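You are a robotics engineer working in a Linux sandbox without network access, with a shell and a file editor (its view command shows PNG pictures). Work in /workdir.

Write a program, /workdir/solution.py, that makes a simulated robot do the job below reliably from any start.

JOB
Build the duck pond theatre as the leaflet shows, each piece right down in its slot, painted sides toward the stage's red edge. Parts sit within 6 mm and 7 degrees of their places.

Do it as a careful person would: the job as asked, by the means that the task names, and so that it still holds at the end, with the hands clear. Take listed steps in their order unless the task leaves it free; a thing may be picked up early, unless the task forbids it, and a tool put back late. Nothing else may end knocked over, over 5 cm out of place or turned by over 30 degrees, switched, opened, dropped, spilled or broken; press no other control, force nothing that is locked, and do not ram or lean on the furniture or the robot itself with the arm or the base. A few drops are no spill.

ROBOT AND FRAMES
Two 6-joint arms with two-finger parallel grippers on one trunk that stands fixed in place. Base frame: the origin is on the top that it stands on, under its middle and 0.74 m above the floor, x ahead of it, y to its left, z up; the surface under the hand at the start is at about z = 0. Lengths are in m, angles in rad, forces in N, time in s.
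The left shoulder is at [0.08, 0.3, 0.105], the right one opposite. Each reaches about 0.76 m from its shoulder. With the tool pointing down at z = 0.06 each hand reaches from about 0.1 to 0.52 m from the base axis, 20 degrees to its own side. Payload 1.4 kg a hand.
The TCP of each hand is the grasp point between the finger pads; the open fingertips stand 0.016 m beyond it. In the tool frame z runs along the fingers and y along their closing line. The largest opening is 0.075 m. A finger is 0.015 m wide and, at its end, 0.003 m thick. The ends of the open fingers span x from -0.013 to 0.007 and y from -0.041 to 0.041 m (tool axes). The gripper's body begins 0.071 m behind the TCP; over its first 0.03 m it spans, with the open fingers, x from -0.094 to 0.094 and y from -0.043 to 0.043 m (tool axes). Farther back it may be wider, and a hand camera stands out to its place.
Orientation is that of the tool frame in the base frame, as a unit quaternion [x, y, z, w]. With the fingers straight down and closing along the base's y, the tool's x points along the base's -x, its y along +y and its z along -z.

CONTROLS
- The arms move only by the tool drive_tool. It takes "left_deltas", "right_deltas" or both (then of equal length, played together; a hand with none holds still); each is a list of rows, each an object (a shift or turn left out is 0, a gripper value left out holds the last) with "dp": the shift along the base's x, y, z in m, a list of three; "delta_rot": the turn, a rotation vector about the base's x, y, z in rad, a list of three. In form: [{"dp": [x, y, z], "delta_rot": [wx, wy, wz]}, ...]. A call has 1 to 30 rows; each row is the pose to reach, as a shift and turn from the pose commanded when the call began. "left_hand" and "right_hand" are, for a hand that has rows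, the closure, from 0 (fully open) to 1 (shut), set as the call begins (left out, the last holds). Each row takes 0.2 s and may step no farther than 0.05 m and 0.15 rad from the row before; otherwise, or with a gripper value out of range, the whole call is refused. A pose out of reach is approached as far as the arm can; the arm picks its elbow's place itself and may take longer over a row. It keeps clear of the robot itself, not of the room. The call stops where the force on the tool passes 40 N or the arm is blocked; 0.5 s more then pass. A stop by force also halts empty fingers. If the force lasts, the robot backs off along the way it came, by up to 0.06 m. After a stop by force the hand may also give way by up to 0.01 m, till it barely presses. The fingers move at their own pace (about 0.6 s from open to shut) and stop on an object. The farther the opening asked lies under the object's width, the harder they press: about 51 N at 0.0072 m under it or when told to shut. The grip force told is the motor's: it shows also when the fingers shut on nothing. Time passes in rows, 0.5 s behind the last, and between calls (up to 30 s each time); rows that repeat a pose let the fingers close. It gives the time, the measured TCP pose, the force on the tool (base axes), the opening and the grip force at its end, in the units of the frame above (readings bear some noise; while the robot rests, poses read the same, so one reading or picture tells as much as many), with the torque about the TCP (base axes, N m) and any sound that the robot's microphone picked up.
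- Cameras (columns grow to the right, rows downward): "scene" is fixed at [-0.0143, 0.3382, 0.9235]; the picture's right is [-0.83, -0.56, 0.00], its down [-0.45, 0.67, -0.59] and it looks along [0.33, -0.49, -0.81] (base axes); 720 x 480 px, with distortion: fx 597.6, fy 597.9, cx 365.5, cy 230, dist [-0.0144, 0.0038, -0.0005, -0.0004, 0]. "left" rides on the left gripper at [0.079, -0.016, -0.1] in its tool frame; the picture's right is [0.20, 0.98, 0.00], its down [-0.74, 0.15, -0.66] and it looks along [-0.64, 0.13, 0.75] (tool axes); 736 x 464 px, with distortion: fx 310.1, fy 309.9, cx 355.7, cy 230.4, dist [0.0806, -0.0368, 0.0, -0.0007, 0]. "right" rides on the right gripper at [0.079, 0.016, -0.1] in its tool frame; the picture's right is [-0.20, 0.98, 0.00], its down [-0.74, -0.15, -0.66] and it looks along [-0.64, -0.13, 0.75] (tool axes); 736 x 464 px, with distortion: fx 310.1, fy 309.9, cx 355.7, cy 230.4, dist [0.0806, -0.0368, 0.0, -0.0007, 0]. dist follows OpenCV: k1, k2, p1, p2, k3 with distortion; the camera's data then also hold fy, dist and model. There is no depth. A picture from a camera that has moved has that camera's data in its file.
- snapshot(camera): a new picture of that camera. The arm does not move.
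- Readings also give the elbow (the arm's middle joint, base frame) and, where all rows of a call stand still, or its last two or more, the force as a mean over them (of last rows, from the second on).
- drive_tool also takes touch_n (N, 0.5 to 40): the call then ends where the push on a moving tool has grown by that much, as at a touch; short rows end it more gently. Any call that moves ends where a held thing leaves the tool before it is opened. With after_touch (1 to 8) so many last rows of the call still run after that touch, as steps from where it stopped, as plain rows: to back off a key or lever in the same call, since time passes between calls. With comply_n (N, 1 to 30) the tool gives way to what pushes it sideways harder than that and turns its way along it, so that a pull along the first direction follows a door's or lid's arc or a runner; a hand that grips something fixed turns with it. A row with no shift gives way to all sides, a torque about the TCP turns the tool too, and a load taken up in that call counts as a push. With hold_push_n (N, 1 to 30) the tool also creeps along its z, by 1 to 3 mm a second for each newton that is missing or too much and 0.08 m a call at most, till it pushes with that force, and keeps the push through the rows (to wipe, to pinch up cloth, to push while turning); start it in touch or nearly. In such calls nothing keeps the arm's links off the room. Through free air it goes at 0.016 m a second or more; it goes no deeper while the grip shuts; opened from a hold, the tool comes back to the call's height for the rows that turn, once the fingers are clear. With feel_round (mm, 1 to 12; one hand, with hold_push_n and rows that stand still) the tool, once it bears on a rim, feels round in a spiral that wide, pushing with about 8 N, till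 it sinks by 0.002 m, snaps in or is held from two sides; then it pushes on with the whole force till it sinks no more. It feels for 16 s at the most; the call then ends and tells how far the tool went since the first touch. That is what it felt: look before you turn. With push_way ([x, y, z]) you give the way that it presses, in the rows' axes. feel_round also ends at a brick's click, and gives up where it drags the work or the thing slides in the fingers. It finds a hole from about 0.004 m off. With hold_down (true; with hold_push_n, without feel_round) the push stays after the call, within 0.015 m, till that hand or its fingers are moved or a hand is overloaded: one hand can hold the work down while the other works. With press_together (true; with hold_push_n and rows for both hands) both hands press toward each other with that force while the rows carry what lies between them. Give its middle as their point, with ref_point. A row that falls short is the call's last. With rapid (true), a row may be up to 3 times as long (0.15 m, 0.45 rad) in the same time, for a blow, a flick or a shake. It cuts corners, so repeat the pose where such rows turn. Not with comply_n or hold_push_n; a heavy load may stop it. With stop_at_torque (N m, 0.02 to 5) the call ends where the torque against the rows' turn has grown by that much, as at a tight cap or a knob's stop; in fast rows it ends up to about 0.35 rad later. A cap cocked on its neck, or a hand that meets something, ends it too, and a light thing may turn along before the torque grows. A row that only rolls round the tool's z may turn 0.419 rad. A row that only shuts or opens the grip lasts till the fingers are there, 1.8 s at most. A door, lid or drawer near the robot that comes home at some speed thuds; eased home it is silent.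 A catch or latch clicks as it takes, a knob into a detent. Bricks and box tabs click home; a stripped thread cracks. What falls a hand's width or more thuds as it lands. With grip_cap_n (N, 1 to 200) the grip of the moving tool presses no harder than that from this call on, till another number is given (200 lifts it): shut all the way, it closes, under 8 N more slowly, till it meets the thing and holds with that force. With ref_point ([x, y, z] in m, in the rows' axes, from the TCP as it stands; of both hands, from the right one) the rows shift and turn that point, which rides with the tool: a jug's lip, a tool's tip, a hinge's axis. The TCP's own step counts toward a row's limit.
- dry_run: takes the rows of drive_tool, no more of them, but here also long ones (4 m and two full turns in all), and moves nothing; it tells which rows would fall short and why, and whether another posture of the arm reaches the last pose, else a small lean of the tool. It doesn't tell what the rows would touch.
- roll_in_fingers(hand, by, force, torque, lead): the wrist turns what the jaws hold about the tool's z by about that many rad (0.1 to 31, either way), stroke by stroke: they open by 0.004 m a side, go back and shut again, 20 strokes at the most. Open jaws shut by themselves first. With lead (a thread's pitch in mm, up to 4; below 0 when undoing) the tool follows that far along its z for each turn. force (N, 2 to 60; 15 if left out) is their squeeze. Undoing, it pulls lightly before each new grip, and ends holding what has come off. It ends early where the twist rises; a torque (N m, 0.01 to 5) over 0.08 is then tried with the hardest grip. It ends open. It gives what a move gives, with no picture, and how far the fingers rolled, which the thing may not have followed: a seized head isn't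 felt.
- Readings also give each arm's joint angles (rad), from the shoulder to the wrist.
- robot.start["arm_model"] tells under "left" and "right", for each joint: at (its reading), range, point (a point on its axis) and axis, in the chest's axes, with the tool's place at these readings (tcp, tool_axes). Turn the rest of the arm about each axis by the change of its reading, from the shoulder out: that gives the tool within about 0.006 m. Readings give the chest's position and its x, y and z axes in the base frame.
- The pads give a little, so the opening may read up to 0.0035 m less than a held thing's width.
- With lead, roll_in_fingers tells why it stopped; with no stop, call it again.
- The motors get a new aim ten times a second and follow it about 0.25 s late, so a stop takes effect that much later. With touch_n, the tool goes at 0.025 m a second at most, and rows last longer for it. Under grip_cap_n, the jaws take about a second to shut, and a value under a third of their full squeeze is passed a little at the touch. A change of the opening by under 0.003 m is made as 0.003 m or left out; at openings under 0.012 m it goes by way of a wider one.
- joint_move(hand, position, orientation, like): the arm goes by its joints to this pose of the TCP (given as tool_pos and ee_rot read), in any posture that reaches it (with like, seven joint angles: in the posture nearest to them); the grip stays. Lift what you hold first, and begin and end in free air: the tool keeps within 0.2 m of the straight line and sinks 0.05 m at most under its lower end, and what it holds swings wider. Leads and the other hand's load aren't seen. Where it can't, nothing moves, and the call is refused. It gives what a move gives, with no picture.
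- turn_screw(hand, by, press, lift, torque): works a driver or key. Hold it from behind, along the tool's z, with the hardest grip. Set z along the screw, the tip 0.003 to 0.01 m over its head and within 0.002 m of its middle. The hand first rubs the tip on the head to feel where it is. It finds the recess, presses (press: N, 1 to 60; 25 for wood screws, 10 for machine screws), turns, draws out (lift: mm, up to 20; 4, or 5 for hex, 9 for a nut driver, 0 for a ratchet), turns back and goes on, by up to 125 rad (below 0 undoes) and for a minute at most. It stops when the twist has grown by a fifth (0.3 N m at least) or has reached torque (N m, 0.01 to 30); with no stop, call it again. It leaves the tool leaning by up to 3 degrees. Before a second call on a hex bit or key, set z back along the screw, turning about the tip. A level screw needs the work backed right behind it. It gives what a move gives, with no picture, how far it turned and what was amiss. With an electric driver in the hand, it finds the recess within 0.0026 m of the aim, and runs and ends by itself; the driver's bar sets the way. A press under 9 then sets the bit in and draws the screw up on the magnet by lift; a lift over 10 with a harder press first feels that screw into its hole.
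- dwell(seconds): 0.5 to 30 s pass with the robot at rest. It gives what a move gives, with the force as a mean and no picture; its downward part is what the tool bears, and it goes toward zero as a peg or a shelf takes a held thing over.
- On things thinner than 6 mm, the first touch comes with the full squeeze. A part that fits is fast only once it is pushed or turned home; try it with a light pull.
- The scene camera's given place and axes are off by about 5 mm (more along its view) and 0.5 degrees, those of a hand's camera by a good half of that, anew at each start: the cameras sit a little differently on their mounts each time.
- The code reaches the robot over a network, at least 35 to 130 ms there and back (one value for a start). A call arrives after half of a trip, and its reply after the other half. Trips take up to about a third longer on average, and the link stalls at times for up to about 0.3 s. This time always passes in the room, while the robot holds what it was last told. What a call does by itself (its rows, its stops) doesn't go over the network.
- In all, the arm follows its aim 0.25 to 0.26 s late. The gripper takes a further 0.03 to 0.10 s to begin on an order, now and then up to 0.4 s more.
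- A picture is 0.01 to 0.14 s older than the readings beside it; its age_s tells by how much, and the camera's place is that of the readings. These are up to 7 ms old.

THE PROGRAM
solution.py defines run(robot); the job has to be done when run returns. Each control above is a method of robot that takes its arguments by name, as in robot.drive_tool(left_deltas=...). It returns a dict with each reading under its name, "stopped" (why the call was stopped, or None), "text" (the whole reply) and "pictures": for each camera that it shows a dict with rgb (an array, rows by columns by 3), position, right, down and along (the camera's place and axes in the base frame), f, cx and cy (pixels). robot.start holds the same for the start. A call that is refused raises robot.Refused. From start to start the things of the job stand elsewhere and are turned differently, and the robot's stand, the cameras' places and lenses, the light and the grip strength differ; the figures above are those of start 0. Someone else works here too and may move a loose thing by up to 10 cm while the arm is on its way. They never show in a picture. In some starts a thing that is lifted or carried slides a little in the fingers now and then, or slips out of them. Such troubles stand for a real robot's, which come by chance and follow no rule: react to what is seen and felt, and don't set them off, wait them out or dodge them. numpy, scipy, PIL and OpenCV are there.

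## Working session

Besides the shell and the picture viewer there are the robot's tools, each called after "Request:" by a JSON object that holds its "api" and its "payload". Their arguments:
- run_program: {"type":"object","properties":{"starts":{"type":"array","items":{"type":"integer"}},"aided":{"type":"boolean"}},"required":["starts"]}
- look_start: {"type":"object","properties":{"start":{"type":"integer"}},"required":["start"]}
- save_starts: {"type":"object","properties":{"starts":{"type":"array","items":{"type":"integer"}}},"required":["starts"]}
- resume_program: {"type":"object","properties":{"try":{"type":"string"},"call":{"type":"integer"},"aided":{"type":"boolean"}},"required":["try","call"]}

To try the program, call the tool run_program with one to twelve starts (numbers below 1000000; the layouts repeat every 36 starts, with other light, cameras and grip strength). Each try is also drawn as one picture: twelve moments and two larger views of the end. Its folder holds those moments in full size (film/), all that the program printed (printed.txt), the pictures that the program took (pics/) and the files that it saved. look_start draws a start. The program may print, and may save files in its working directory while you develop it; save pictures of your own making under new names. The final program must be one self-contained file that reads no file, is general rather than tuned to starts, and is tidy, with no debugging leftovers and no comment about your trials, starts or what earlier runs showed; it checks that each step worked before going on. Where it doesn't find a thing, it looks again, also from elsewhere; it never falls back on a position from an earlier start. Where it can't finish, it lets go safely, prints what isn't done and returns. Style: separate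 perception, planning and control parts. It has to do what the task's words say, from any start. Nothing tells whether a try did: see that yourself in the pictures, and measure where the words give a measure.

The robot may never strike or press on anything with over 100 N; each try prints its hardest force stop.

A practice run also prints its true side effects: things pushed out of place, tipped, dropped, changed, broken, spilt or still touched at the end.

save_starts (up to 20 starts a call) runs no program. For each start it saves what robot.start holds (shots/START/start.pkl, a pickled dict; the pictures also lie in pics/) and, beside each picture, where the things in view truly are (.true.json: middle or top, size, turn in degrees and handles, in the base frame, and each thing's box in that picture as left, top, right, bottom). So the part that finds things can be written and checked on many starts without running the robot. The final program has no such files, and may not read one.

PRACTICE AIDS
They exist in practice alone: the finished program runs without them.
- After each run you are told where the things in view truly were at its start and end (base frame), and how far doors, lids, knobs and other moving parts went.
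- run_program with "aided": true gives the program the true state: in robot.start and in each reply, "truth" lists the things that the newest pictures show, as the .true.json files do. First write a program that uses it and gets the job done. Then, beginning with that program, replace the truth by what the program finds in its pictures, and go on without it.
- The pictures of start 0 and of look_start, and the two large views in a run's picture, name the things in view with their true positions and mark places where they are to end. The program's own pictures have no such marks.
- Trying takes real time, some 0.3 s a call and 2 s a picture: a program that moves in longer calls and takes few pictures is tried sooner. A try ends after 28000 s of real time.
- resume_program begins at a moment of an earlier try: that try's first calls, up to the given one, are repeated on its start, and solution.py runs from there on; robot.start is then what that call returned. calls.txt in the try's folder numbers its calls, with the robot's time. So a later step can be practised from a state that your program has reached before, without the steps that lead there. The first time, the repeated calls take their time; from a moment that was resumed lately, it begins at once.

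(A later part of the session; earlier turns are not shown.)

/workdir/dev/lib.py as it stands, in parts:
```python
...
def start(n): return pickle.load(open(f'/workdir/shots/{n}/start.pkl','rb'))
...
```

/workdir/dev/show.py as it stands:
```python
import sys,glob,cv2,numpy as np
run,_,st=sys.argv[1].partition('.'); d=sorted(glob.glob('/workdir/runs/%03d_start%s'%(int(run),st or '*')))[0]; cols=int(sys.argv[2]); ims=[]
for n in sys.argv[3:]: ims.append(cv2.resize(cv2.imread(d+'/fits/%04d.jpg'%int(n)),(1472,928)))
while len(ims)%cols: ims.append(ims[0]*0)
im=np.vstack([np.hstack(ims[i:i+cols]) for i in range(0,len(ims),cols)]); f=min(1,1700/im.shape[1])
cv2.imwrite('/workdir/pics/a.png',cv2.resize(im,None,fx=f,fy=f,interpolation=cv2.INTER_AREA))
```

```bash
cd /workdir; cat src/p3_robot.py src/p8_control.py
```

```text
# ======================================================================================
# The robot: kinematics and shape
# ======================================================================================

WIDEST_GAP = 0.075
# Sections of a finger in the tool's frame (mm): z, x from and to, inner and outer face beyond half the gap.
FINGER = np.array([(16, -4.4, 6.1, 0, 3), (4, -15.6, 6.1, 0, 5), (-5.7, -23.7, 6.1, 0.3, 6.5), (-49.6, -65.5, 6.6, 3.6, 22.9)])
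FINGER_SHAPES = {side: Shape([Wedge(*np.multiply(pair, (1, 1, 1, side, side)), DARK) for pair in zip(FINGER, FINGER[1:])])
                 for side in (1, -1)}


def finger_balls():
    """Balls (x, y, z, radius in mm) that fill a finger, with smaller ones along the rim of its heel."""
    balls = []
    for z in (14.5, 10, 4, -3, -11, -21, -33, -45):
        back, front, inner, outer = (np.interp(-z, -FINGER[:, 0], FINGER[:, k]) for k in range(1, 5))
        radius = (outer - inner) / 2
        for x in np.linspace(back + 0.7 * radius, front - 0.7 * radius, int((front - back) / max(1.7 * radius, 5)) + 1):
            balls.append((x, inner + radius, z, radius))
    balls += [(x, 19.5, -56.5, 5.5) for x in np.linspace(-88, 3, 11)] + [(x, 9, -56.5, 6) for x in (-87, -77, -67, 2)]
    balls += [(x, np.interp(-z, (30, 51), (13, 21)), z, 3.5) for x, z in
              ((-45, -32), (-51, -37), (-57, -42), (-65, -46), (-73, -50), (-81, -52), (4, -33), (4, -42), (4, -50))]
    return np.array(balls)


PAD = np.array([(x, 0, z) for z, back in ((14.5, -5), (10, -9), (5, -14), (0, -17)) for x in np.linspace(back, 5, 4)]) * MM
PINCH, FINGERTIP = PAD.mean(0), np.array([0.85, 0, 16]) * MM


class Chain:
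    """One arm as built. Joint angles come as arrays of six, or stacks of them."""
    LOW = np.array([-2.583, -1.536, 0.035, -1.536, 0.035, -2.059])
    HIGH = np.array([3.019, 2.059, 3.054, 1.536, 3.107, 2.059])
    SHOULDER, UPPER, FORE, WRIST = 0.02, 0.264, np.array([0.245, 0, 0.06]), 0.074
    TOOL = np.array([0.044, 0, 0.1662])
    FLANGE = about(1, np.pi / 2)
    MASSES = np.array([0.9, 0.9, 0.45, 0.4, 0.7])

    def __init__(self, hand):
        self.side = 1 if hand == "right" else -1
        self.foot = np.array([0.06, -0.3 * self.side, 0.105])
        lens = np.array([79, 16.5 * self.side, -100])
        across, along = unit(np.array([[-0.203 * self.side, 0.979, 0], [-0.643, -0.133 * self.side, 0.754]]))
        self.mount = pose(lens * MM, Rotation.from_matrix(np.c_[across, np.cross(along, across), along]).as_matrix())
        camera = lens + (8, 2 * self.side, -9)
        rigid = [(x, *ring) for x in np.linspace(-89, 2, 9) for side in (1, -1) for ring in ((38 * side, -77, 6), (30 * side, -67, 5.5))]
        rigid += [(x, y, -70, 8) for x in (-86, 0) for y in (-20, -7, 7, 20)]
        rigid += [(x, y, -85, 14) for x in np.linspace(-80, -7, 4) for y in np.linspace(-29, 29, 4)]
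        rigid += [(-44, 0, z, 34) for z in (-115, -140, -165)] + [(-85, 0, -108, 20), (*camera, 20)]
        rigid += [(*spot, 8) for spot in np.linspace(camera, (-20, 0, -135), 8)[1:-1]]
        finger = finger_balls()
        self.hand = np.vstack([finger, finger * (1, -1, 1, 1), rigid]) * MM
        self.sliding = np.r_[np.ones(len(finger)), -np.ones(len(finger)), np.zeros(len(rigid))]
        self.radii = np.r_[self.hand[:, 3], [0.04] * 2, [0.042] * 7, [0.042] * 6]
        self.berth = self.radii + np.r_[np.where(self.sliding, 0.002, 0.008), [0.015] * 15]

    def frames(self, q):
        """The tool's pose, a point on each joint's axis, and the axes."""
        q = np.moveaxis(np.asarray(q, float), -1, 0)
        turret = about(2, self.side * q[0])
        upper, fore = turret @ about(1, q[1]), turret @ about(1, q[1] + q[2] - np.pi / 2)
        wrist = fore @ about(1, q[3])
        head = wrist @ about(2, self.side * (np.pi / 2 - q[4]))
        tool = head @ about(0, self.side * q[5]) @ self.FLANGE
        links = [0 * turret[..., 0], self.SHOULDER * turret[..., 0], self.UPPER * upper[..., 2], fore @ self.FORE,
                 self.WRIST * wrist[..., 0], 0 * turret[..., 0]]
        points = self.foot + np.cumsum(np.stack(links, -2), -2)
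        axes = [self.side * turret[..., 2]] + [turret[..., 1]] * 3 + [-self.side * wrist[..., 2], self.side * head[..., 0]]
        return pose(points[..., 5, :] + tool @ self.TOOL, tool), points, np.stack(axes, -2)

    def tool(self, q):
        return self.frames(q)[0]

    def rates(self, q):
        """How the tool shifts and turns with each joint."""
        tool, points, axes = self.frames(q)
        return np.r_[np.cross(axes, tool[:3, 3] - points).T, axes.T]

    def solve(self, tool):
        """The joint angles for a pose of the tool; not a number where the arm is too short."""
        wrist = tool[..., :3, 3] - tool[..., :3, :3] @ self.TOOL - self.foot
        yaw = np.arctan2(wrist[..., 1], wrist[..., 0])
        head = about(2, -yaw) @ tool[..., :3, :3] @ self.FLANGE.T
        swing = np.arcsin(np.clip(head[..., 1, 0], -1, 1))
        pitch = np.arctan2(-head[..., 0, 0], -head[..., 2, 0]) + np.pi / 2
        rest = about(2, -swing) @ about(1, -pitch) @ head
        out = np.hypot(wrist[..., 0], wrist[..., 1]) - self.SHOULDER - self.WRIST * np.cos(pitch)
        up = wrist[..., 2] + self.WRIST * np.sin(pitch)
        fore = np.linalg.norm(self.FORE)
        cosine = (out ** 2 + up ** 2 - self.UPPER ** 2 - fore ** 2) / (2 * self.UPPER * fore)
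        bend = np.arccos(np.where(np.abs(cosine) < 1, cosine, np.nan))
        shoulder = np.arctan2(out, up) - np.arctan2(fore * np.sin(bend), self.UPPER + fore * np.cos(bend))
        elbow = bend + np.arctan2(self.FORE[2], self.FORE[0])
        return np.stack([self.side * yaw, shoulder, elbow, pitch - shoulder - elbow + np.pi / 2, np.pi / 2 - self.side * swing,
                         self.side * np.arctan2(rest[..., 2, 1], rest[..., 1, 1])], -1)

    def margin(self, q):
        """How far the joints are from their limits, and the arm from a straight elbow or a wrist over the shoulder."""
        fore = q[..., 1] + q[..., 2]
        out = (self.SHOULDER + self.UPPER * np.sin(q[..., 1]) + self.FORE[0] * np.sin(fore) - self.FORE[2] * np.cos(fore)
               + self.WRIST * np.sin(fore + q[..., 3]))
        least = np.min([np.minimum(q - self.LOW, self.HIGH - q).min(-1), 0.35 * (q[..., 2] - 0.3),
                        0.5 * (np.sin(q[..., 4]) - 0.15), 2 * (out - 0.04)], axis=0)
        return np.nan_to_num(least, nan=-1)

    def load(self, q):
        """The torques of the arm's weight about its joints."""
        tool, points, axes = self.frames(q)
        centres = np.concatenate([(points[..., 1:5, :] + points[..., 2:, :]) / 2, carry(tool, [(-0.04, 0, -0.11)])], -2)
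        carried = np.triu(np.ones((6, 6)))[:, 1:] * self.MASSES * 9.81
        moments = carried @ centres - carried.sum(1)[:, None] * points
        return moments[..., 0] * axes[..., 1] - moments[..., 1] * axes[..., 0]

    def hand_balls(self, gap):
        return self.hand[:, :3] + np.outer(self.sliding, (0, gap / 2, 0))

    def balls(self, q, gap):
        """The centres of balls that fill the hand, the wrist (2), the forearm (7) and the upper arm (6)."""
        tool, points, axes = self.frames(q)
        shoulder, elbow, wrist, head = (points[..., k:k + 1, :] for k in range(1, 5))
        return np.concatenate([carry(tool, self.hand_balls(gap)), head, head - 0.045 * self.side * axes[..., 4:5, :],
                               wrist + (elbow - wrist) * np.linspace(0, 1, 7)[:, None],
                               elbow + (shoulder - elbow) * np.linspace(0, 1, 7)[1:, None]], -2)


CHAINS = {hand: Chain(hand) for hand in HANDS}


def finger_bodies(tool, gap):
    return [Body(FINGER_SHAPES[side], tool @ pose((0, side * gap / 2, 0))) for side in (1, -1)]
# ======================================================================================
# Control
# ======================================================================================


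class Trouble(Exception):
    """A step did not work."""


def damped_step(rates, wanted, chosen):
    """The step of the chosen joints that comes nearest to the wanted change."""
    rates = rates * chosen
    return np.linalg.solve(rates.T @ rates + 1e-4 * np.eye(6), rates.T @ wanted)


class Arm:
    """Drives one arm. A moving joint trails its command by a lead that grows with its load. A resting joint sticks
    till the command is half as far ahead again, so small steps are made by swings that fade out round the aim."""
    LEAD = np.array([0.0045, 0.003, 0.013, 0.008, 0.008, 0.0085])
    LEAD_PER_LOAD = np.array([0, 0.0018, 0, 0.008, 0.018, 0])
    BIAS = np.array([0, -0.002, -0.002, -0.0023, -0.0007, 0])
    SWINGS = np.repeat([1.9, -1.7, 1.5, -1.3, 1.1, -0.9], 2)
    SHOULDER = np.eye(6)[1]

    def __init__(self, robot, hand, belief):
        self.robot, self.hand, self.belief, self.chain = robot, hand, belief, CHAINS[hand]
        belief.note(robot.start)
        self.command, self.adrift, self.way_back = self.reading, True, []
        self.extra = {way: np.zeros(6) for way in (1, 0, -1)}

    @property
    def reading(self):
        return self.belief.readings[self.hand]

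    @property
    def gap(self):
        return self.belief.gaps[self.hand]

    @property
    def tool(self):
        return self.belief.tool(self.hand)

    def _friction(self, q):
        return self.LEAD + self.LEAD_PER_LOAD * np.abs(self.chain.load(q))

    def _lead(self, q, ways):
        return self.BIAS + ways * self._friction(q) + np.abs(ways) * np.where(ways > 0, self.extra[1], self.extra[-1])

    def _learn(self, ways):
        """Corrects the leads of the joints that have just moved freely these ways."""
        surprise = self.command - self.reading - self._lead(self.reading, ways)
        for way in (1, -1):
            self.extra[way] += 0.4 * np.where(ways == way, np.clip(surprise, -0.006, 0.006), 0)

    def anchor(self):
        """Makes the present pose the commanded one, which the robot does not tell. Near the other arm it may refuse."""
        q = np.clip(self.reading, self.chain.LOW + 0.01, self.chain.HIGH - 0.01)
        tool = self.chain.tool(q)
        with contextlib.suppress(self.robot.Refused):
            self.belief.note(self.robot.joint_move(hand=self.hand, position=tool[:3, 3].tolist(), like=np.insert(q, 2, 0).tolist(),
                                                   orientation=Rotation.from_matrix(tool[:3, :3]).as_quat().tolist()))
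            self.command, self.adrift = q, False

    def send(self, commands, **options):
        """Plays commanded joint angles, one set a row; a step that is too long for a row takes several."""
        rows = [self.command]
        for q in np.clip(commands, self.chain.LOW + 0.004, self.chain.HIGH - 0.004):
            step = difference(self.chain.tool(q), self.chain.tool(rows[-1]))
            count = int(max(np.linalg.norm(step[:3]) / 0.044, np.linalg.norm(step[3:]) / 0.135)) + 1
            rows += list(np.linspace(rows[-1], q, count + 1)[1:])
        for first in range(1, len(rows), 30):
            part, origin = rows[first:first + 30], self.chain.tool(self.command)
            steps = [difference(tool, origin) for tool in self.chain.tool(part)]
            deltas = [{"dp": step[:3].tolist(), "delta_rot": step[3:].tolist()} for step in steps]
            reply = self.robot.drive_tool(**{self.hand + "_deltas": deltas}, **options)
            self.belief.note(reply)
            if reply["stopped"] or "out of reach" in reply["text"]:
                self.command, self.adrift = self.reading, True
                self.way_back = rows[np.linalg.norm(np.array(rows) - self.reading, axis=1).argmin()::-1]
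                raise Trouble("the %s arm stopped: %s" % (self.hand, reply["stopped"] or "out of reach"))
            self.command = part[-1]

    def back_off(self):
        """After a stop, goes back a little along the way it came."""
        rows, self.way_back = self.way_back, []
        here = self.chain.tool(self.reading)[:3, 3]
        rows = list(itertools.takewhile(lambda q: np.linalg.norm(self.chain.tool(q)[:3, 3] - here) < 0.05, rows))
        if rows:
            self.send(rows)

    def grip(self, gap, rows=4, force=200):
        self.send([self.command] * rows, grip_cap_n=force, **{self.hand + "_hand": float(np.clip(1 - gap / WIDEST_GAP, 0, 1))})

    def travel(self, space, path):
        """Follows a path of true joint angles, slowly where there is little room."""
        self.extra = {way: 0.6 * extra for way, extra in self.extra.items()}
        rows = []
        for a, b in zip(path, path[1:]):
            q = np.linspace(a, b, 60)
            tools = self.chain.tool(q)
            shift = np.linalg.norm(np.diff(tools[:, :3, 3], axis=0), axis=1)
            swing = np.linalg.norm(np.diff(tools[:, :3, :3], axis=0), axis=(1, 2)) / np.sqrt(2)
            pace = np.clip(0.9 * minimum_filter1d(space.clearance(q), 9)[1:], 0.007, 0.032)
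            times = np.r_[0, np.cumsum(np.maximum(shift, 0.26 * swing) / pace)]
            marks = np.interp(np.linspace(0, times[-1], int(times[-1]) + 2)[1:], times, np.linspace(0, 1, 60))
            q, ways = a + (b - a) * np.r_[marks, 1, 1][:, None], np.sign(b - a)
            rows += list(q - self.belief.joint_errors(self.hand, q, ways) + self._lead(q, ways))
        self.send(rows + rows[-1:])
        self.belief.ways[self.hand] = ways

    def glide(self, tool, pace=0.006):
        """Moves the tool in a straight line to a pose in the board's frame. Tells the ways of the joints that slid."""
        start, before = self.tool, self.reading
        step = difference(tool, start)
        count = int(max(np.linalg.norm(step[:3]), 0.2 * np.linalg.norm(step[3:])) / pace) + 1
        line = np.array([nudged(start, step * part) for part in np.linspace(0, 1, count + 1)])
        path = self.chain.solve(inverse(self.belief.stand(self.hand)) @ line)
        if np.isnan(path).any():
            raise Trouble("the %s arm does not reach" % self.hand)
        ways, rows = self.belief.ways[self.hand].copy(), []
        moving = np.abs(path - path[0]).max(0) > 0.15 * self._friction(before)
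        for last, q in zip(path, path[1:]):
            ways = np.where(moving & (np.abs(q - last) > 1e-4), np.sign(q - last), ways)
            aim = q - self.belief.joint_errors(self.hand, q - (path[0] - before), ways)
            rows.append(np.where(moving, aim + self._lead(aim, np.sign(ways)), before + self.BIAS))
        self.send([rows[0] - 0.8 * moving * (path[1] - path[0])] + rows + rows[-1:] * 2)
        return np.where(moving & (ways * (self.reading - before) > 0.004), np.sign(ways), 0)

    def rates(self, point):
        """How a frame that rides with the tool shifts and turns with each joint, in the board's frame."""
        q, stand = self.belief.joints(self.hand), self.belief.stand(self.hand)
        moved = stand @ self.chain.tool(q + 1e-5 * np.eye(6)) @ point
        return np.array([difference(frame, self.tool @ point) for frame in moved]).T / 1e-5

    def trim(self, aim, weights, point=np.eye(4)):
        """One correction of a frame that rides with the tool: a glide if it is far from the aim, else a small step
        by as few joints as serve."""
        miss = difference(self.tool @ point, aim)
        if np.linalg.norm(weights @ miss) > 0.006:
            self._learn(self.glide(aim @ inverse(point)))
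            SAY("settle", difference(self.tool @ point, aim), "glide")
            return
        rates, friction, wanted = self.rates(point), self._friction(self.reading), -weights @ miss
        weighted = weights @ rates
        scatter = np.square(0.16 * friction * np.linalg.norm(weighted, axis=0)) + (0.005 * friction) ** 2
        steps = [damped_step(weighted, wanted, np.array(chosen)) for chosen in itertools.product((0, 1), repeat=6)][1:]
        step = min(steps, key=lambda s: np.square(weighted @ s - wanted).sum() + scatter[s != 0].sum() + 3e-4 * s @ s)
        swing = (step != 0) * friction * np.where(np.abs(rates[2]) > 0.1, np.sign(rates[2]), np.sign(step))
        ways = np.where(step == 0, self.belief.ways[self.hand], 0)
        middle = self.belief.joints(self.hand) + step - self.belief.joint_errors(self.hand, self.reading, ways)
        self.send(middle + self.BIAS + (step != 0) * self.extra[0] + np.r_[self.SWINGS, 0][:, None] * swing)
        self.extra[0] += 0.4 * (step != 0) * np.clip(middle - self.reading, -0.005, 0.005)
        self.belief.shake(self.hand, ways, step != 0)
        SAY("settle", difference(self.tool @ point, aim), "%.2f>%.2f" % (np.linalg.norm(wanted) / MM, np.linalg.norm(weights @ difference(self.tool @ point, aim)) / MM), step / MM)

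    def settle(self, aim, weights, tolerance, tries):
        for _ in range(tries):
            if np.linalg.norm(weights @ difference(self.tool, aim)) > tolerance:
                self.trim(aim, weights)

    def plunge(self, angle):
        """Lowers the tool by the shoulder alone, so that it keeps to one arc however the joint slips."""
        rest, lead = self.reading + self.BIAS, self._friction(self.reading)
        self.send(rest + self.SHOULDER * (lead + angle * np.array([0, 0.4, 0.7, 1, 1])[:, None]))
```

```bash
cd /workdir; cat > dev/t77.py <<'E'
from lib import *
for n in sorted(map(int,os.listdir('/workdir/shots'))):
    s=start(n); p=s['pictures']['scene']; print(n,np.round(p['position'],3),np.round(p['along'],2),round(p['f']),np.round(s['left_tool_pos'],2),np.round(s['right_tool_pos'],2))
E
cd dev; python3 t77.py; cd ..; python3 dev/show.py 21.226 2 3 8 12 13
```

```text
0 [-0.014  0.338  0.924] [ 0.33 -0.49 -0.81] 598 [0.4  0.29 0.11] [ 0.23 -0.61  0.12]
1 [-0.083  0.371  0.871] [ 0.39 -0.53 -0.75] 619 [0.4  0.29 0.12] [ 0.23 -0.61  0.12]
2 [-0.142  0.294  0.886] [ 0.45 -0.46 -0.77] 654 [0.4  0.29 0.11] [ 0.23 -0.61  0.12]
3 [-0.172  0.244  0.914] [ 0.48 -0.4  -0.78] 658 [0.4  0.3  0.12] [ 0.23 -0.61  0.12]
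4 [-0.137  0.449  0.762] [ 0.45 -0.61 -0.65] 641 [0.4  0.29 0.12] [ 0.23 -0.61  0.12]
5 [-0.013  0.39   0.885] [ 0.35 -0.53 -0.77] 600 [0.4  0.29 0.12] [ 0.19 -0.52  0.12]
6 [-0.061  0.332  0.876] [ 0.42 -0.44 -0.79] 658 [0.4  0.3  0.11] [ 0.4  -0.29  0.12]
7 [-0.21   0.413  0.755] [ 0.5  -0.61 -0.62] 658 [0.4  0.29 0.11] [ 0.19 -0.63  0.12]
8 [ 0.01  -0.313  1.034] [ 0.39  0.16 -0.91] 573 [0.4  0.29 0.11] [ 0.2  -0.52  0.12]
9 [0.054 0.592 0.748] [ 0.28 -0.68 -0.68] 561 [0.31 0.3  0.12] [ 0.4  -0.3   0.12]
10 [ 0.072 -0.307  1.003] [ 0.37  0.23 -0.9 ] 584 [0.4  0.29 0.12] [ 0.22 -0.5   0.12]
11 [-0.599  1.412  1.408] [ 0.42 -0.69 -0.59] 658 [0.4  0.29 0.11] [ 0.4  -0.29  0.12]
12 [-0.111  0.369  0.856] [ 0.42 -0.53 -0.74] 631 [0.4  0.29 0.11] [ 0.23 -0.61  0.12]
13 [-0.064  0.275  0.94 ] [ 0.38 -0.43 -0.82] 630 [0.4  0.29 0.11] [ 0.23 -0.61  0.12]
14 [-0.001  0.361  0.918] [ 0.32 -0.51 -0.8 ] 593 [0.4  0.29 0.11] [ 0.23 -0.61  0.12]
15 [0.001 0.299 0.948] [ 0.31 -0.46 -0.83] 594 [0.4  0.29 0.11] [ 0.23 -0.61  0.12]
16 [-0.177  0.358  0.825] [ 0.48 -0.52 -0.7 ] 658 [0.4  0.3  0.11] [ 0.23 -0.61  0.12]
19 [-0.256  0.289  0.813] [ 0.56 -0.46 -0.69] 658 [0.4  0.29 0.11] [ 0.23 -0.61  0.12]
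20 [-0.049  0.394  0.863] [ 0.36 -0.55 -0.75] 603 [0.4  0.29 0.11] [ 0.23 -0.61  0.12]
21 [-0.17   0.403  0.761] [ 0.54 -0.55 -0.64] 658 [0.4  0.29 0.11] [ 0.2  -0.52  0.12]
22 [-0.075  0.289  0.933] [ 0.39 -0.44 -0.81] 635 [0.4  0.3  0.12] [ 0.23 -0.61  0.12]
23 [-0.179  0.432  0.73 ] [ 0.55 -0.57 -0.61] 658 [0.4  0.29 0.11] [ 0.2  -0.52  0.12]
24 [-0.177  0.3    0.869] [ 0.52 -0.42 -0.74] 658 [0.4  0.29 0.11] [ 0.23 -0.61  0.12]
25 [0.039 0.35  0.921] [ 0.31 -0.45 -0.84] 658 [0.4  0.29 0.11] [ 0.4  -0.3   0.12]
26 [-0.223  1.055  1.275] [ 0.32 -0.66 -0.68] 658 [0.31 0.29 0.13] [ 0.4  -0.29  0.12]
27 [-0.088  0.344  0.89 ] [ 0.39 -0.5  -0.77] 624 [0.4  0.29 0.11] [ 0.23 -0.61  0.12]
28 [-0.188  0.357  0.823] [ 0.48 -0.55 -0.68] 658 [0.4  0.29 0.12] [ 0.19 -0.62  0.11]
29 [-0.278  0.784  0.862] [ 0.46 -0.7  -0.55] 658 [0.4  0.3  0.11] [ 0.23 -0.61  0.12]
30 [-0.198 -0.66   0.809] [ 0.51  0.51 -0.69] 527 [0.4  0.29 0.11] [ 0.23 -0.61  0.12]
31 [-0.09  -0.012  0.629] [ 0.53 -0.09 -0.84] 313 [0.4  0.29 0.11] [ 0.4  -0.3   0.12]
32 [0.024 0.332 0.943] [ 0.29 -0.49 -0.82] 584 [0.4  0.3  0.11] [ 0.23 -0.61  0.12]
33 [-0.14   0.316  0.891] [ 0.48 -0.44 -0.76] 658 [0.4  0.29 0.12] [ 0.19 -0.53  0.12]
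34 [-0.242  0.432  0.719] [ 0.54 -0.59 -0.59] 658 [0.4  0.29 0.11] [ 0.19 -0.52  0.13]
35 [-0.159  0.229  0.915] [ 0.47 -0.39 -0.79] 658 [0.4  0.29 0.12] [ 0.23 -0.61  0.12]
42 [-0.042  0.417  0.824] [ 0.4  -0.52 -0.75] 658 [0.4  0.29 0.12] [ 0.4  -0.29  0.12]
51 [-0.043  0.27   0.948] [ 0.36 -0.43 -0.83] 620 [0.4  0.29 0.11] [ 0.23 -0.61  0.12]
52 [-0.131  0.28   0.91 ] [ 0.44 -0.44 -0.78] 658 [0.4  0.3  0.11] [ 0.23 -0.61  0.12]
53 [ 0.106 -0.651  0.871] [ 0.21  0.59 -0.78] 488 [0.4  0.29 0.13] [ 0.31 -0.29  0.12]
78 [-0.079  0.406  0.784] [ 0.49 -0.52 -0.7 ] 633 [0.4  0.3  0.11] [ 0.23 -0.51  0.12]
82 [-0.05   0.354  0.826] [ 0.46 -0.47 -0.75] 614 [0.4  0.29 0.12] [ 0.23 -0.51  0.13]
87 [-0.276  0.392  0.692] [ 0.59 -0.57 -0.58] 658 [0.4  0.29 0.11] [ 0.23 -0.61  0.12]
88 [-0.038  0.364  0.899] [ 0.35 -0.52 -0.78] 606 [0.4  0.3  0.11] [ 0.23 -0.61  0.12]
360006 [0.037 0.325 0.908] [ 0.37 -0.43 -0.82] 594 [0.4  0.29 0.11] [ 0.23 -0.5   0.12]
360010 [-0.001 -0.204  0.995] [ 0.42  0.1  -0.9 ] 614 [0.4  0.29 0.12] [ 0.23 -0.51  0.13]
360015 [-0.008  0.343  0.916] [ 0.32 -0.5  -0.8 ] 592 [0.4  0.29 0.11] [ 0.23 -0.61  0.12]
360016 [-0.172  0.38   0.81 ] [ 0.48 -0.54 -0.69] 657 [0.4  0.3  0.12] [ 0.23 -0.61  0.12]
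```

Request:
{"api": "save_starts", "payload": {"starts": [226]}}

```text
shots/226: start.pkl, pics/000_scene.true.json, pics/000_right.true.json, pics/000_left.true.json
```

View /workdir/pics/a.png

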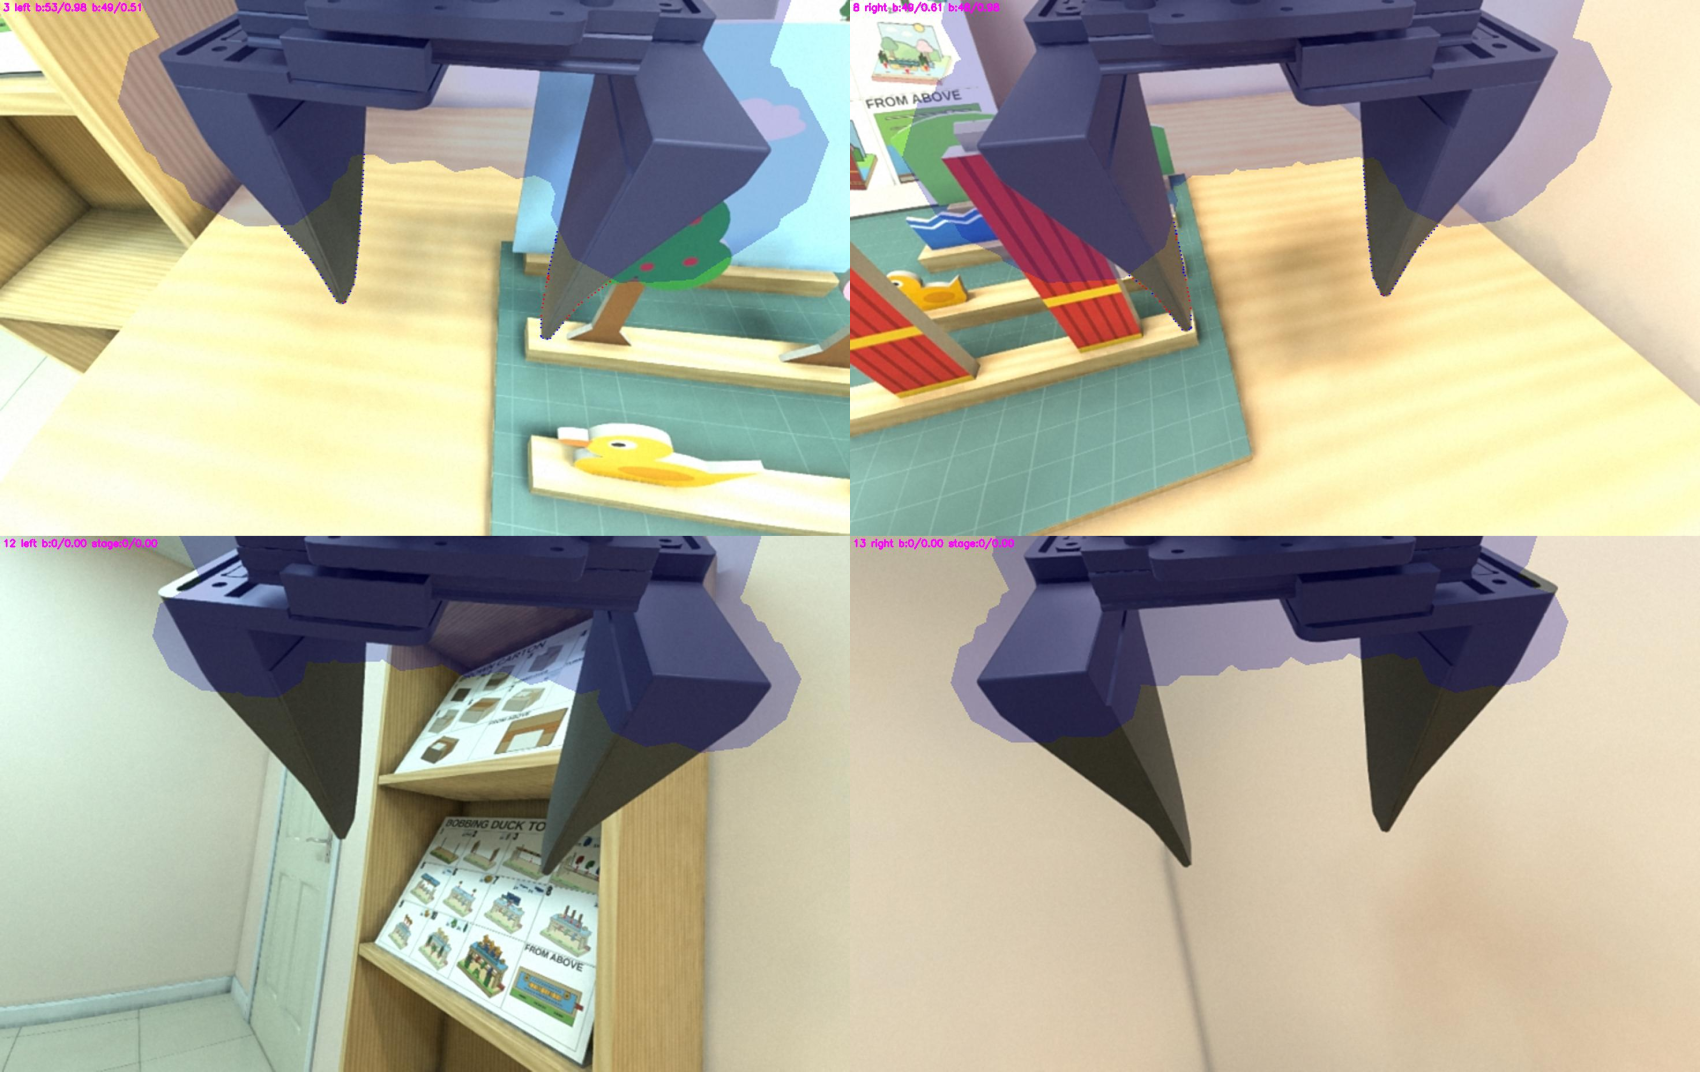

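```bash
cd /workdir; df -h . | tail -1; du -sh runs shots; cat dev/ed.py; cat src/p1_geometry.py
```

```text
/dev/vda        252G   19G   63G  23% /
16G	runs
206M	shots
def sub(f,a,b,new):
    f='/workdir/src/'+f; s=open(f).read(); i=s.index(a); j=s.index(b,i+1) if b else len(s); open(f,'w').write(s[:i]+new+s[j:])
def rep(f,a,b):
    f='/workdir/src/'+f; s=open(f).read(); assert s.count(a)==1,(s.count(a),a); open(f,'w').write(s.replace(a,b))
# ======================================================================================
# Geometry
# ======================================================================================


def turn(vector):
    return cv2.Rodrigues(np.asarray(vector, float))[0]


def turn_vector(matrix):
    m = matrix
    sines = np.array([m[2, 1] - m[1, 2], m[0, 2] - m[2, 0], m[1, 0] - m[0, 1]]) / 2
    sine, cosine = np.linalg.norm(sines), (m[0, 0] + m[1, 1] + m[2, 2] - 1) / 2
    if cosine < -0.9:
        return Rotation.from_matrix(m[:3, :3]).as_rotvec()
    return sines * (np.arctan2(sine, cosine) / sine if sine > 1e-12 else 1)


def about(axis, angle):
    """Rotations about one of the three axes, for one angle or an array of them."""
    matrix = np.zeros(np.shape(angle) + (3, 3))
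    i, j = (axis + 1) % 3, (axis + 2) % 3
    matrix[..., axis, axis] = 1
    matrix[..., i, i] = matrix[..., j, j] = np.cos(angle)
    matrix[..., j, i] = np.sin(angle)
    matrix[..., i, j] = -matrix[..., j, i]
    return matrix


def pose(position=(0, 0, 0), rotation=np.eye(3)):
    matrix = np.zeros(np.broadcast_shapes(np.shape(position)[:-1], np.shape(rotation)[:-2]) + (4, 4))
    matrix[..., :3, :3], matrix[..., :3, 3], matrix[..., 3, 3] = rotation, position, 1
    return matrix


def inverse(frame):
    back = np.swapaxes(frame[..., :3, :3], -1, -2)
    return pose(-(back @ frame[..., :3, 3:])[..., 0], back)


def carry(frame, points):
    """The points of a frame (or of each of a stack of frames) in outer axes."""
    shift = frame[..., None, :3, 3] if frame.ndim > 2 else frame[:3, 3]
    return np.asarray(points, float) @ np.swapaxes(frame[..., :3, :3], -1, -2) + shift


def nudged(frame, step):
    """The frame shifted by step[:3] and turned about its own origin by step[3:], in outer axes."""
    return pose(frame[:3, 3] + step[:3], turn(step[3:6]) @ frame[:3, :3])


def shifted(frame, shift):
    return pose(frame[..., :3, 3] + shift, frame[..., :3, :3])


def difference(frame, reference):
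    """The step that nudges reference into frame."""
    return np.r_[frame[:3, 3] - reference[:3, 3], turn_vector(frame[:3, :3] @ reference[:3, :3].T)]


def swung(covariance, arm):
    """The covariance of a frame's step, given that of a pivot from which it lies at this offset."""
    lever = np.eye(6)
    lever[:3, 3:] = np.cross(arm, np.eye(3))
    return lever @ covariance @ lever.T


def spread(*deviations):
    return np.diag(np.square(np.hstack(deviations).astype(float)))


def unit(v):
    return v / np.maximum(np.linalg.norm(v, axis=-1, keepdims=True), 1e-12)


def rectangle(u0, u1, v0, v1):
    return [(u0, v0), (u1, v0), (u1, v1), (u0, v1)]


def ellipse(u, v, width, height=None):
    height = height or width
    angles = np.linspace(0, 2 * np.pi, int(10 * np.sqrt(max(width, height))), endpoint=False)
    return np.c_[u + width * np.cos(angles), v + height * np.sin(angles)]


def star(u, v, outer, inner, tips, first):
    angles = np.radians(first) + np.arange(2 * tips) * np.pi / tips
    return np.tile([outer, inner], tips)[:, None] * np.c_[np.cos(angles), np.sin(angles)] + (u, v)


def merged(outlines, within=rectangle(-150, 150, 0, 150)):
    """The outline of several overlapping ones, cut to a rectangle."""
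    fine = 16
    low = np.maximum(np.vstack(outlines).min(0), np.min(within, 0))
    high = np.minimum(np.vstack(outlines).max(0), np.max(within, 0))
    image = np.zeros(np.rint((high - low) * fine).astype(int)[::-1] + 1, np.uint8)
    for outline in outlines:
        cv2.fillPoly(image, [np.rint((np.array(outline) - low) * fine).astype(np.int32)], 1)
    contour = max(cv2.findContours(image, cv2.RETR_EXTERNAL, cv2.CHAIN_APPROX_SIMPLE)[0], key=cv2.contourArea)
    return cv2.approxPolyDP(contour, 0.1 * fine, True)[:, 0] / fine + low


def sampled(lines, spacing):
    """Points along straight lines, the lines' directions, and two normals for each: those of the facets that meet
    in a line which shows only as a silhouette, or that of the face which a line is painted on."""
    points, directions, facets = [], [], []
    for a, b, *normals in lines:
        count = max(1, int(np.linalg.norm(b - a) / spacing))
        points.append(a + (b - a) * ((np.arange(count) + 0.5) / count)[:, None])
        directions.append(np.tile(unit(b - a), (count, 1)))
        facets.append(np.tile(normals or np.zeros((2, 3)), (count, 1, 1)))
    return np.vstack(points), np.vstack(directions), np.vstack(facets)


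def lit(normals, up):
    """The share of a colour that faces show, in light from above."""
    return (SIDE_LIGHT + (1 - SIDE_LIGHT) * (normals @ up))[:, None]


class Wedge:
    """A solid of one colour between two level rectangles, each given as z, x from and to, y from and to (mm)."""

    def __init__(self, first, second, colour):
        self.corners = np.array([[(x, y, z) for x, y in rectangle(*box)] for z, *box in (first, second)]) * MM
        a, b = self.corners
        normals = unit(np.r_[np.cross(np.roll(a, -1, 0) - a, b - a), [(0, 0, 1), (0, 0, 1)]])
        anchors = np.r_[a, a[:1], b[:1]]
        self.normals = normals * np.sign((normals * (anchors - self.corners.mean((0, 1)))).sum(1))[:, None]
        self.levels = (self.normals * anchors).sum(1)
        self.colour = np.array(colour, float)

    def distance(self, points):
        return (points @ self.normals.T - self.levels).max(-1)

    def cast(self, origin, rays, shrink, up):
        slopes = rays @ self.normals.T
        steps = (self.levels - shrink - self.normals @ origin) / np.where(np.abs(slopes) < 1e-9, 1e-9, slopes)
        entries = np.where(slopes <= -1e-9, steps, 0)
        hit = np.flatnonzero(entries.max(1) < np.where(slopes > -1e-9, steps, np.inf).min(1))
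        return hit, entries[hit].max(1), self.colour * lit(self.normals[entries[hit].argmax(1)], up)

    def edges(self, spacing):
        a, b = self.corners
        return sampled([*zip(a, np.roll(a, 1, 0)), *zip(b, np.roll(b, 1, 0)), *zip(a, b)], spacing)


class Prism:
    """An outline (mm) drawn out along one axis, with paint on one of its two faces.

    Upright prisms have their outline in y and z and their paint toward -x; flat ones have it in x and y
    and their paint on top. The odd colour is that of an upright one's back, or of a flat one's side toward -x.
    A decal is an outline with a colour.
    """
    CELL = 0.25 * MM
    BORDER = 40

    def __init__(self, outline, depth, paint, side, odd=None, decals=(), flat=False):
        self.outline = np.array(outline, float) * MM
        if cv2.contourArea(np.float32(outline), True) < 0:
            self.outline = self.outline[::-1]
        ways = unit(np.roll(self.outline, -1, 0) - self.outline)
        self.normals = np.c_[ways[:, 1], -ways[:, 0], np.zeros(len(ways))]
        self.axes = [0, 1, 2] if flat else [1, 2, 0]
        self.low = np.r_[self.outline.min(0), depth[0] * MM]
        self.high = np.r_[self.outline.max(0), depth[1] * MM]
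        self.flat = flat
        self.is_box = len(outline) == 4
        self.decals = [np.array(shape, float) * MM for shape, _ in decals]
        self.colours = np.array([side, side if odd is None else odd, paint] + [c for _, c in decals], float)
        self.cell = max(self.CELL, (self.high - self.low)[:2].max() / 1100)
        self.corner = self.low[:2] - self.BORDER * self.cell
        size = np.ceil((self.high[:2] - self.corner) / self.cell).astype(int) + self.BORDER
        inside = self._filled(np.zeros(size[::-1], np.uint8), self.outline, 1)
        self.field = self.cell * (cv2.distanceTransform(1 - inside, cv2.DIST_L2, 5)
                                  - cv2.distanceTransform(inside, cv2.DIST_L2, 5) + inside)
        self.painting = np.full(size[::-1], 2, np.uint8)
        for index, shape in enumerate(self.decals):
            self._filled(self.painting, shape, 3 + index)

    def _filled(self, image, shape, value):
        return cv2.fillPoly(image, [np.round((shape - self.corner) / self.cell * 16).astype(np.int32)], value, shift=4)

    def _cells(self, points):
        cells = np.rint((points[..., :2] - self.corner) / self.cell).astype(int)
        return np.clip(cells[..., 1], 0, self.field.shape[0] - 1), np.clip(cells[..., 0], 0, self.field.shape[1] - 1)

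    def _outer(self, local):
        points = np.empty_like(local)
        points[..., self.axes] = local
        return points

    def distance(self, points):
        local = points[..., self.axes]
        beyond = np.maximum(self.low - local, local - self.high)
        across = np.hypot(np.maximum(beyond[..., 0], 0), np.maximum(beyond[..., 1], 0))
        across = np.where(across > 0, across, beyond[..., :2].max(-1))
        if not self.is_box:
            across = np.maximum(across, self.field[self._cells(local)])
        along = beyond[..., 2]
        return np.hypot(np.maximum(across, 0), np.maximum(along, 0)) + np.minimum(np.maximum(across, along), 0)

    def cast(self, origin, rays, shrink, up):
        """Which rays hit, how far out, and the colour there."""
        origin, rays = origin[self.axes], rays[:, self.axes]
        rays = np.where(np.abs(rays) < 1e-9, 1e-9, rays)
        first, second = (self.low + shrink - origin) / rays, (self.high - shrink - origin) / rays
        entries = np.minimum(first, second)
        hit = np.flatnonzero(np.maximum(entries.max(1), 0) < np.maximum(first, second).min(1))
        if len(hit) == 0:
            return hit, np.zeros(0), np.zeros((0, 3))
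        rays, enter, leave = rays[hit], entries[hit, 2], np.maximum(first, second)[hit, 2]
        face = (enter > 0) & (self.field[self._cells(origin + enter[:, None] * rays)] <= -shrink)
        face &= entries[hit].argmax(1) == 2
        corners = self.outline - shrink * unit(self.normals + np.roll(self.normals, 1, 0))[:, :2] - origin[:2]
        sides = rays[:, :2] @ (corners[:, ::-1] * (1, -1)).T
        slopes = rays @ self.normals.T
        steps = (corners * self.normals[:, :2]).sum(1) / np.minimum(slopes, -1e-9)
        crossing = (sides * np.roll(sides, -1, 1) <= 0) & (slopes < 0) & (steps > 0)
        steps = np.where(crossing & (steps >= enter[:, None] - 1e-4) & (steps <= leave[:, None]), steps, np.inf)
        near = np.where(face, enter, steps.min(1))
        kept = np.isfinite(near)
        face, rays, near, facet = face[kept], rays[kept], near[kept], steps[kept].argmin(1)
        painted = face & ((rays[:, 2] < 0) == self.flat)
        odd = self.normals[facet, 0] < -0.5 if self.flat else face
        colours = self.colours[np.where(painted, self.painting[self._cells(origin + near[:, None] * rays)], odd.astype(int))]
        light = lit(np.where(face[:, None], -np.sign(rays) * (0, 0, 1), self.normals[facet]), up[self.axes])
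        return hit[kept], near, colours * (1 if self.flat else light / np.where(face[:, None], SIDE_LIGHT, 1))

    def edges(self, spacing):
        """Points on the edges and the decals' borders."""
        painted = (self.high[2],) if self.flat else (self.low[2], (0, 0, -1), (0, 0, 0))
        loops = [(self.outline, self.low[2]), (self.outline, self.high[2])] + [(decal, *painted) for decal in self.decals]
        lines = [(np.r_[a, w], np.r_[b, w], *normals) for loop, w, *normals in loops for a, b in zip(loop, np.roll(loop, -1, 0))]
        across = [(np.r_[corner, self.low[2]], np.r_[corner, self.high[2]]) + ((a, b) if a @ b > 0.8 else ())
                  for corner, a, b in zip(self.outline, self.normals, np.roll(self.normals, 1, 0))]
        parts = zip(sampled(lines, spacing), sampled(across, spacing if self.flat else spacing / 2))
        return [self._outer(np.vstack(part)) for part in parts]


class Shape:
    """A rigid thing made of prisms and wedges. Its handle is the prism by whose faces it is pinched."""
    SPACING = 1.5 * MM

    def __init__(self, solids, handle=None):
        self.solids, self.handle = solids, handle or solids[0]
        edges = [solid.edges(self.SPACING) for solid in solids]
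        self.points, self.directions, self.facets = map(np.vstack, zip(*edges))
        self.boxes = [(points.min(0), points.max(0)) for points, _, _ in edges]
        self.rank = (np.arange(len(self.points)) * 0.6180339887) % 1
        self.low, self.high = self.points.min(0), self.points.max(0)

    def some(self, count):
        """So many points on its edges."""
        return self.points[self.rank < count / len(self.rank)]

    def distance(self, points):
        return np.min([solid.distance(points) for solid in self.solids], axis=0)


class Body:
    """A shape at a pose in the board's frame."""

    def __init__(self, shape, frame):
        self.shape, self.pose = shape, frame
```

Request:
{"api": "save_starts", "payload": {"starts": [500014,500050,500086,500122,500010,500046,500082,500012,500048,500015,500051,500087,500030,500066,500033,500069,500034,500070,500035,500071]}}

```text
shots/500014: start.pkl, pics/000_scene.true.json, pics/000_right.true.json, pics/000_left.true.json
shots/500050: start.pkl, pics/000_scene.true.json, pics/000_right.true.json, pics/000_left.true.json
shots/500086: start.pkl, pics/000_scene.true.json, pics/000_right.true.json, pics/000_left.true.json
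shots/500122: start.pkl, pics/000_scene.true.json, pics/000_right.true.json, pics/000_left.true.json
shots/500010: start.pkl, pics/000_scene.true.json, pics/000_right.true.json, pics/000_left.true.json
shots/500046: start.pkl, pics/000_scene.true.json, pics/000_right.true.json, pics/000_left.true.json
shots/500082: start.pkl, pics/000_scene.true.json, pics/000_right.true.json, pics/000_left.true.json
shots/500012: start.pkl, pics/000_scene.true.json, pics/000_right.true.json, pics/000_left.true.json
shots/500048: start.pkl, pics/000_scene.true.json, pics/000_right.true.json, pics/000_left.true.json
shots/500015: start.pkl, pics/000_scene.true.json, pics/000_right.true.json, pics/000_left.true.json
shots/500051: start.pkl, pics/000_scene.true.json, pics/000_right.true.json, pics/000_left.true.json
shots/500087: start.pkl, pics/000_scene.true.json, pics/000_right.true.json, pics/000_left.true.json
shots/500030: start.pkl, pics/000_scene.true.json, pics/000_right.true.json, pics/000_left.true.json
shots/500066: start.pkl, pics/000_scene.true.json, pics/000_right.true.json, pics/000_left.true.json
shots/500033: start.pkl, pics/000_scene.true.json, pics/000_right.true.json, pics/000_left.true.json
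shots/500069: start.pkl, pics/000_scene.true.json, pics/000_right.true.json, pics/000_left.true.json
shots/500034: start.pkl, pics/000_scene.true.json, pics/000_right.true.json, pics/000_left.true.json
shots/500070: start.pkl, pics/000_scene.true.json, pics/000_right.true.json, pics/000_left.true.json
shots/500035: start.pkl, pics/000_scene.true.json, pics/000_right.true.json, pics/000_left.true.json
shots/500071: start.pkl, pics/000_scene.true.json, pics/000_right.true.json, pics/000_left.true.json
```

Request:
{"api": "save_starts", "payload": {"starts": [500004,500005,500006,500007,500008,500009,500011,500013,500016,500017,500018,500019,500020,500023,500024,500025,500026,500027,500028,500029]}}

```text
shots/500004: start.pkl, pics/000_scene.true.json, pics/000_right.true.json, pics/000_left.true.json
shots/500005: start.pkl, pics/000_scene.true.json, pics/000_right.true.json, pics/000_left.true.json
shots/500006: start.pkl, pics/000_scene.true.json, pics/000_right.true.json, pics/000_left.true.json
shots/500007: start.pkl, pics/000_scene.true.json, pics/000_right.true.json, pics/000_left.true.json
shots/500008: start.pkl, pics/000_scene.true.json, pics/000_right.true.json, pics/000_left.true.json
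shots/500009: start.pkl, pics/000_scene.true.json, pics/000_right.true.json, pics/000_left.true.json
shots/500011: start.pkl, pics/000_scene.true.json, pics/000_right.true.json, pics/000_left.true.json
shots/500013: start.pkl, pics/000_scene.true.json, pics/000_right.true.json, pics/000_left.true.json
shots/500016: start.pkl, pics/000_scene.true.json, pics/000_right.true.json, pics/000_left.true.json
shots/500017: start.pkl, pics/000_scene.true.json, pics/000_right.true.json, pics/000_left.true.json
shots/500018: start.pkl, pics/000_scene.true.json, pics/000_right.true.json, pics/000_left.true.json
shots/500019: start.pkl, pics/000_scene.true.json, pics/000_right.true.json, pics/000_left.true.json
shots/500020: start.pkl, pics/000_scene.true.json, pics/000_right.true.json, pics/000_left.true.json
shots/500023: start.pkl, pics/000_scene.true.json, pics/000_right.true.json, pics/000_left.true.json
shots/500024: start.pkl, pics/000_scene.true.json, pics/000_right.true.json, pics/000_left.true.json
shots/500025: start.pkl, pics/000_scene.true.json, pics/000_right.true.json, pics/000_left.true.json
shots/500026: start.pkl, pics/000_scene.true.json, pics/000_right.true.json, pics/000_left.true.json
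shots/500027: start.pkl, pics/000_scene.true.json, pics/000_right.true.json, pics/000_left.true.json
shots/500028: start.pkl, pics/000_scene.true.json, pics/000_right.true.json, pics/000_left.true.json
shots/500029: start.pkl, pics/000_scene.true.json, pics/000_right.true.json, pics/000_left.true.json
```

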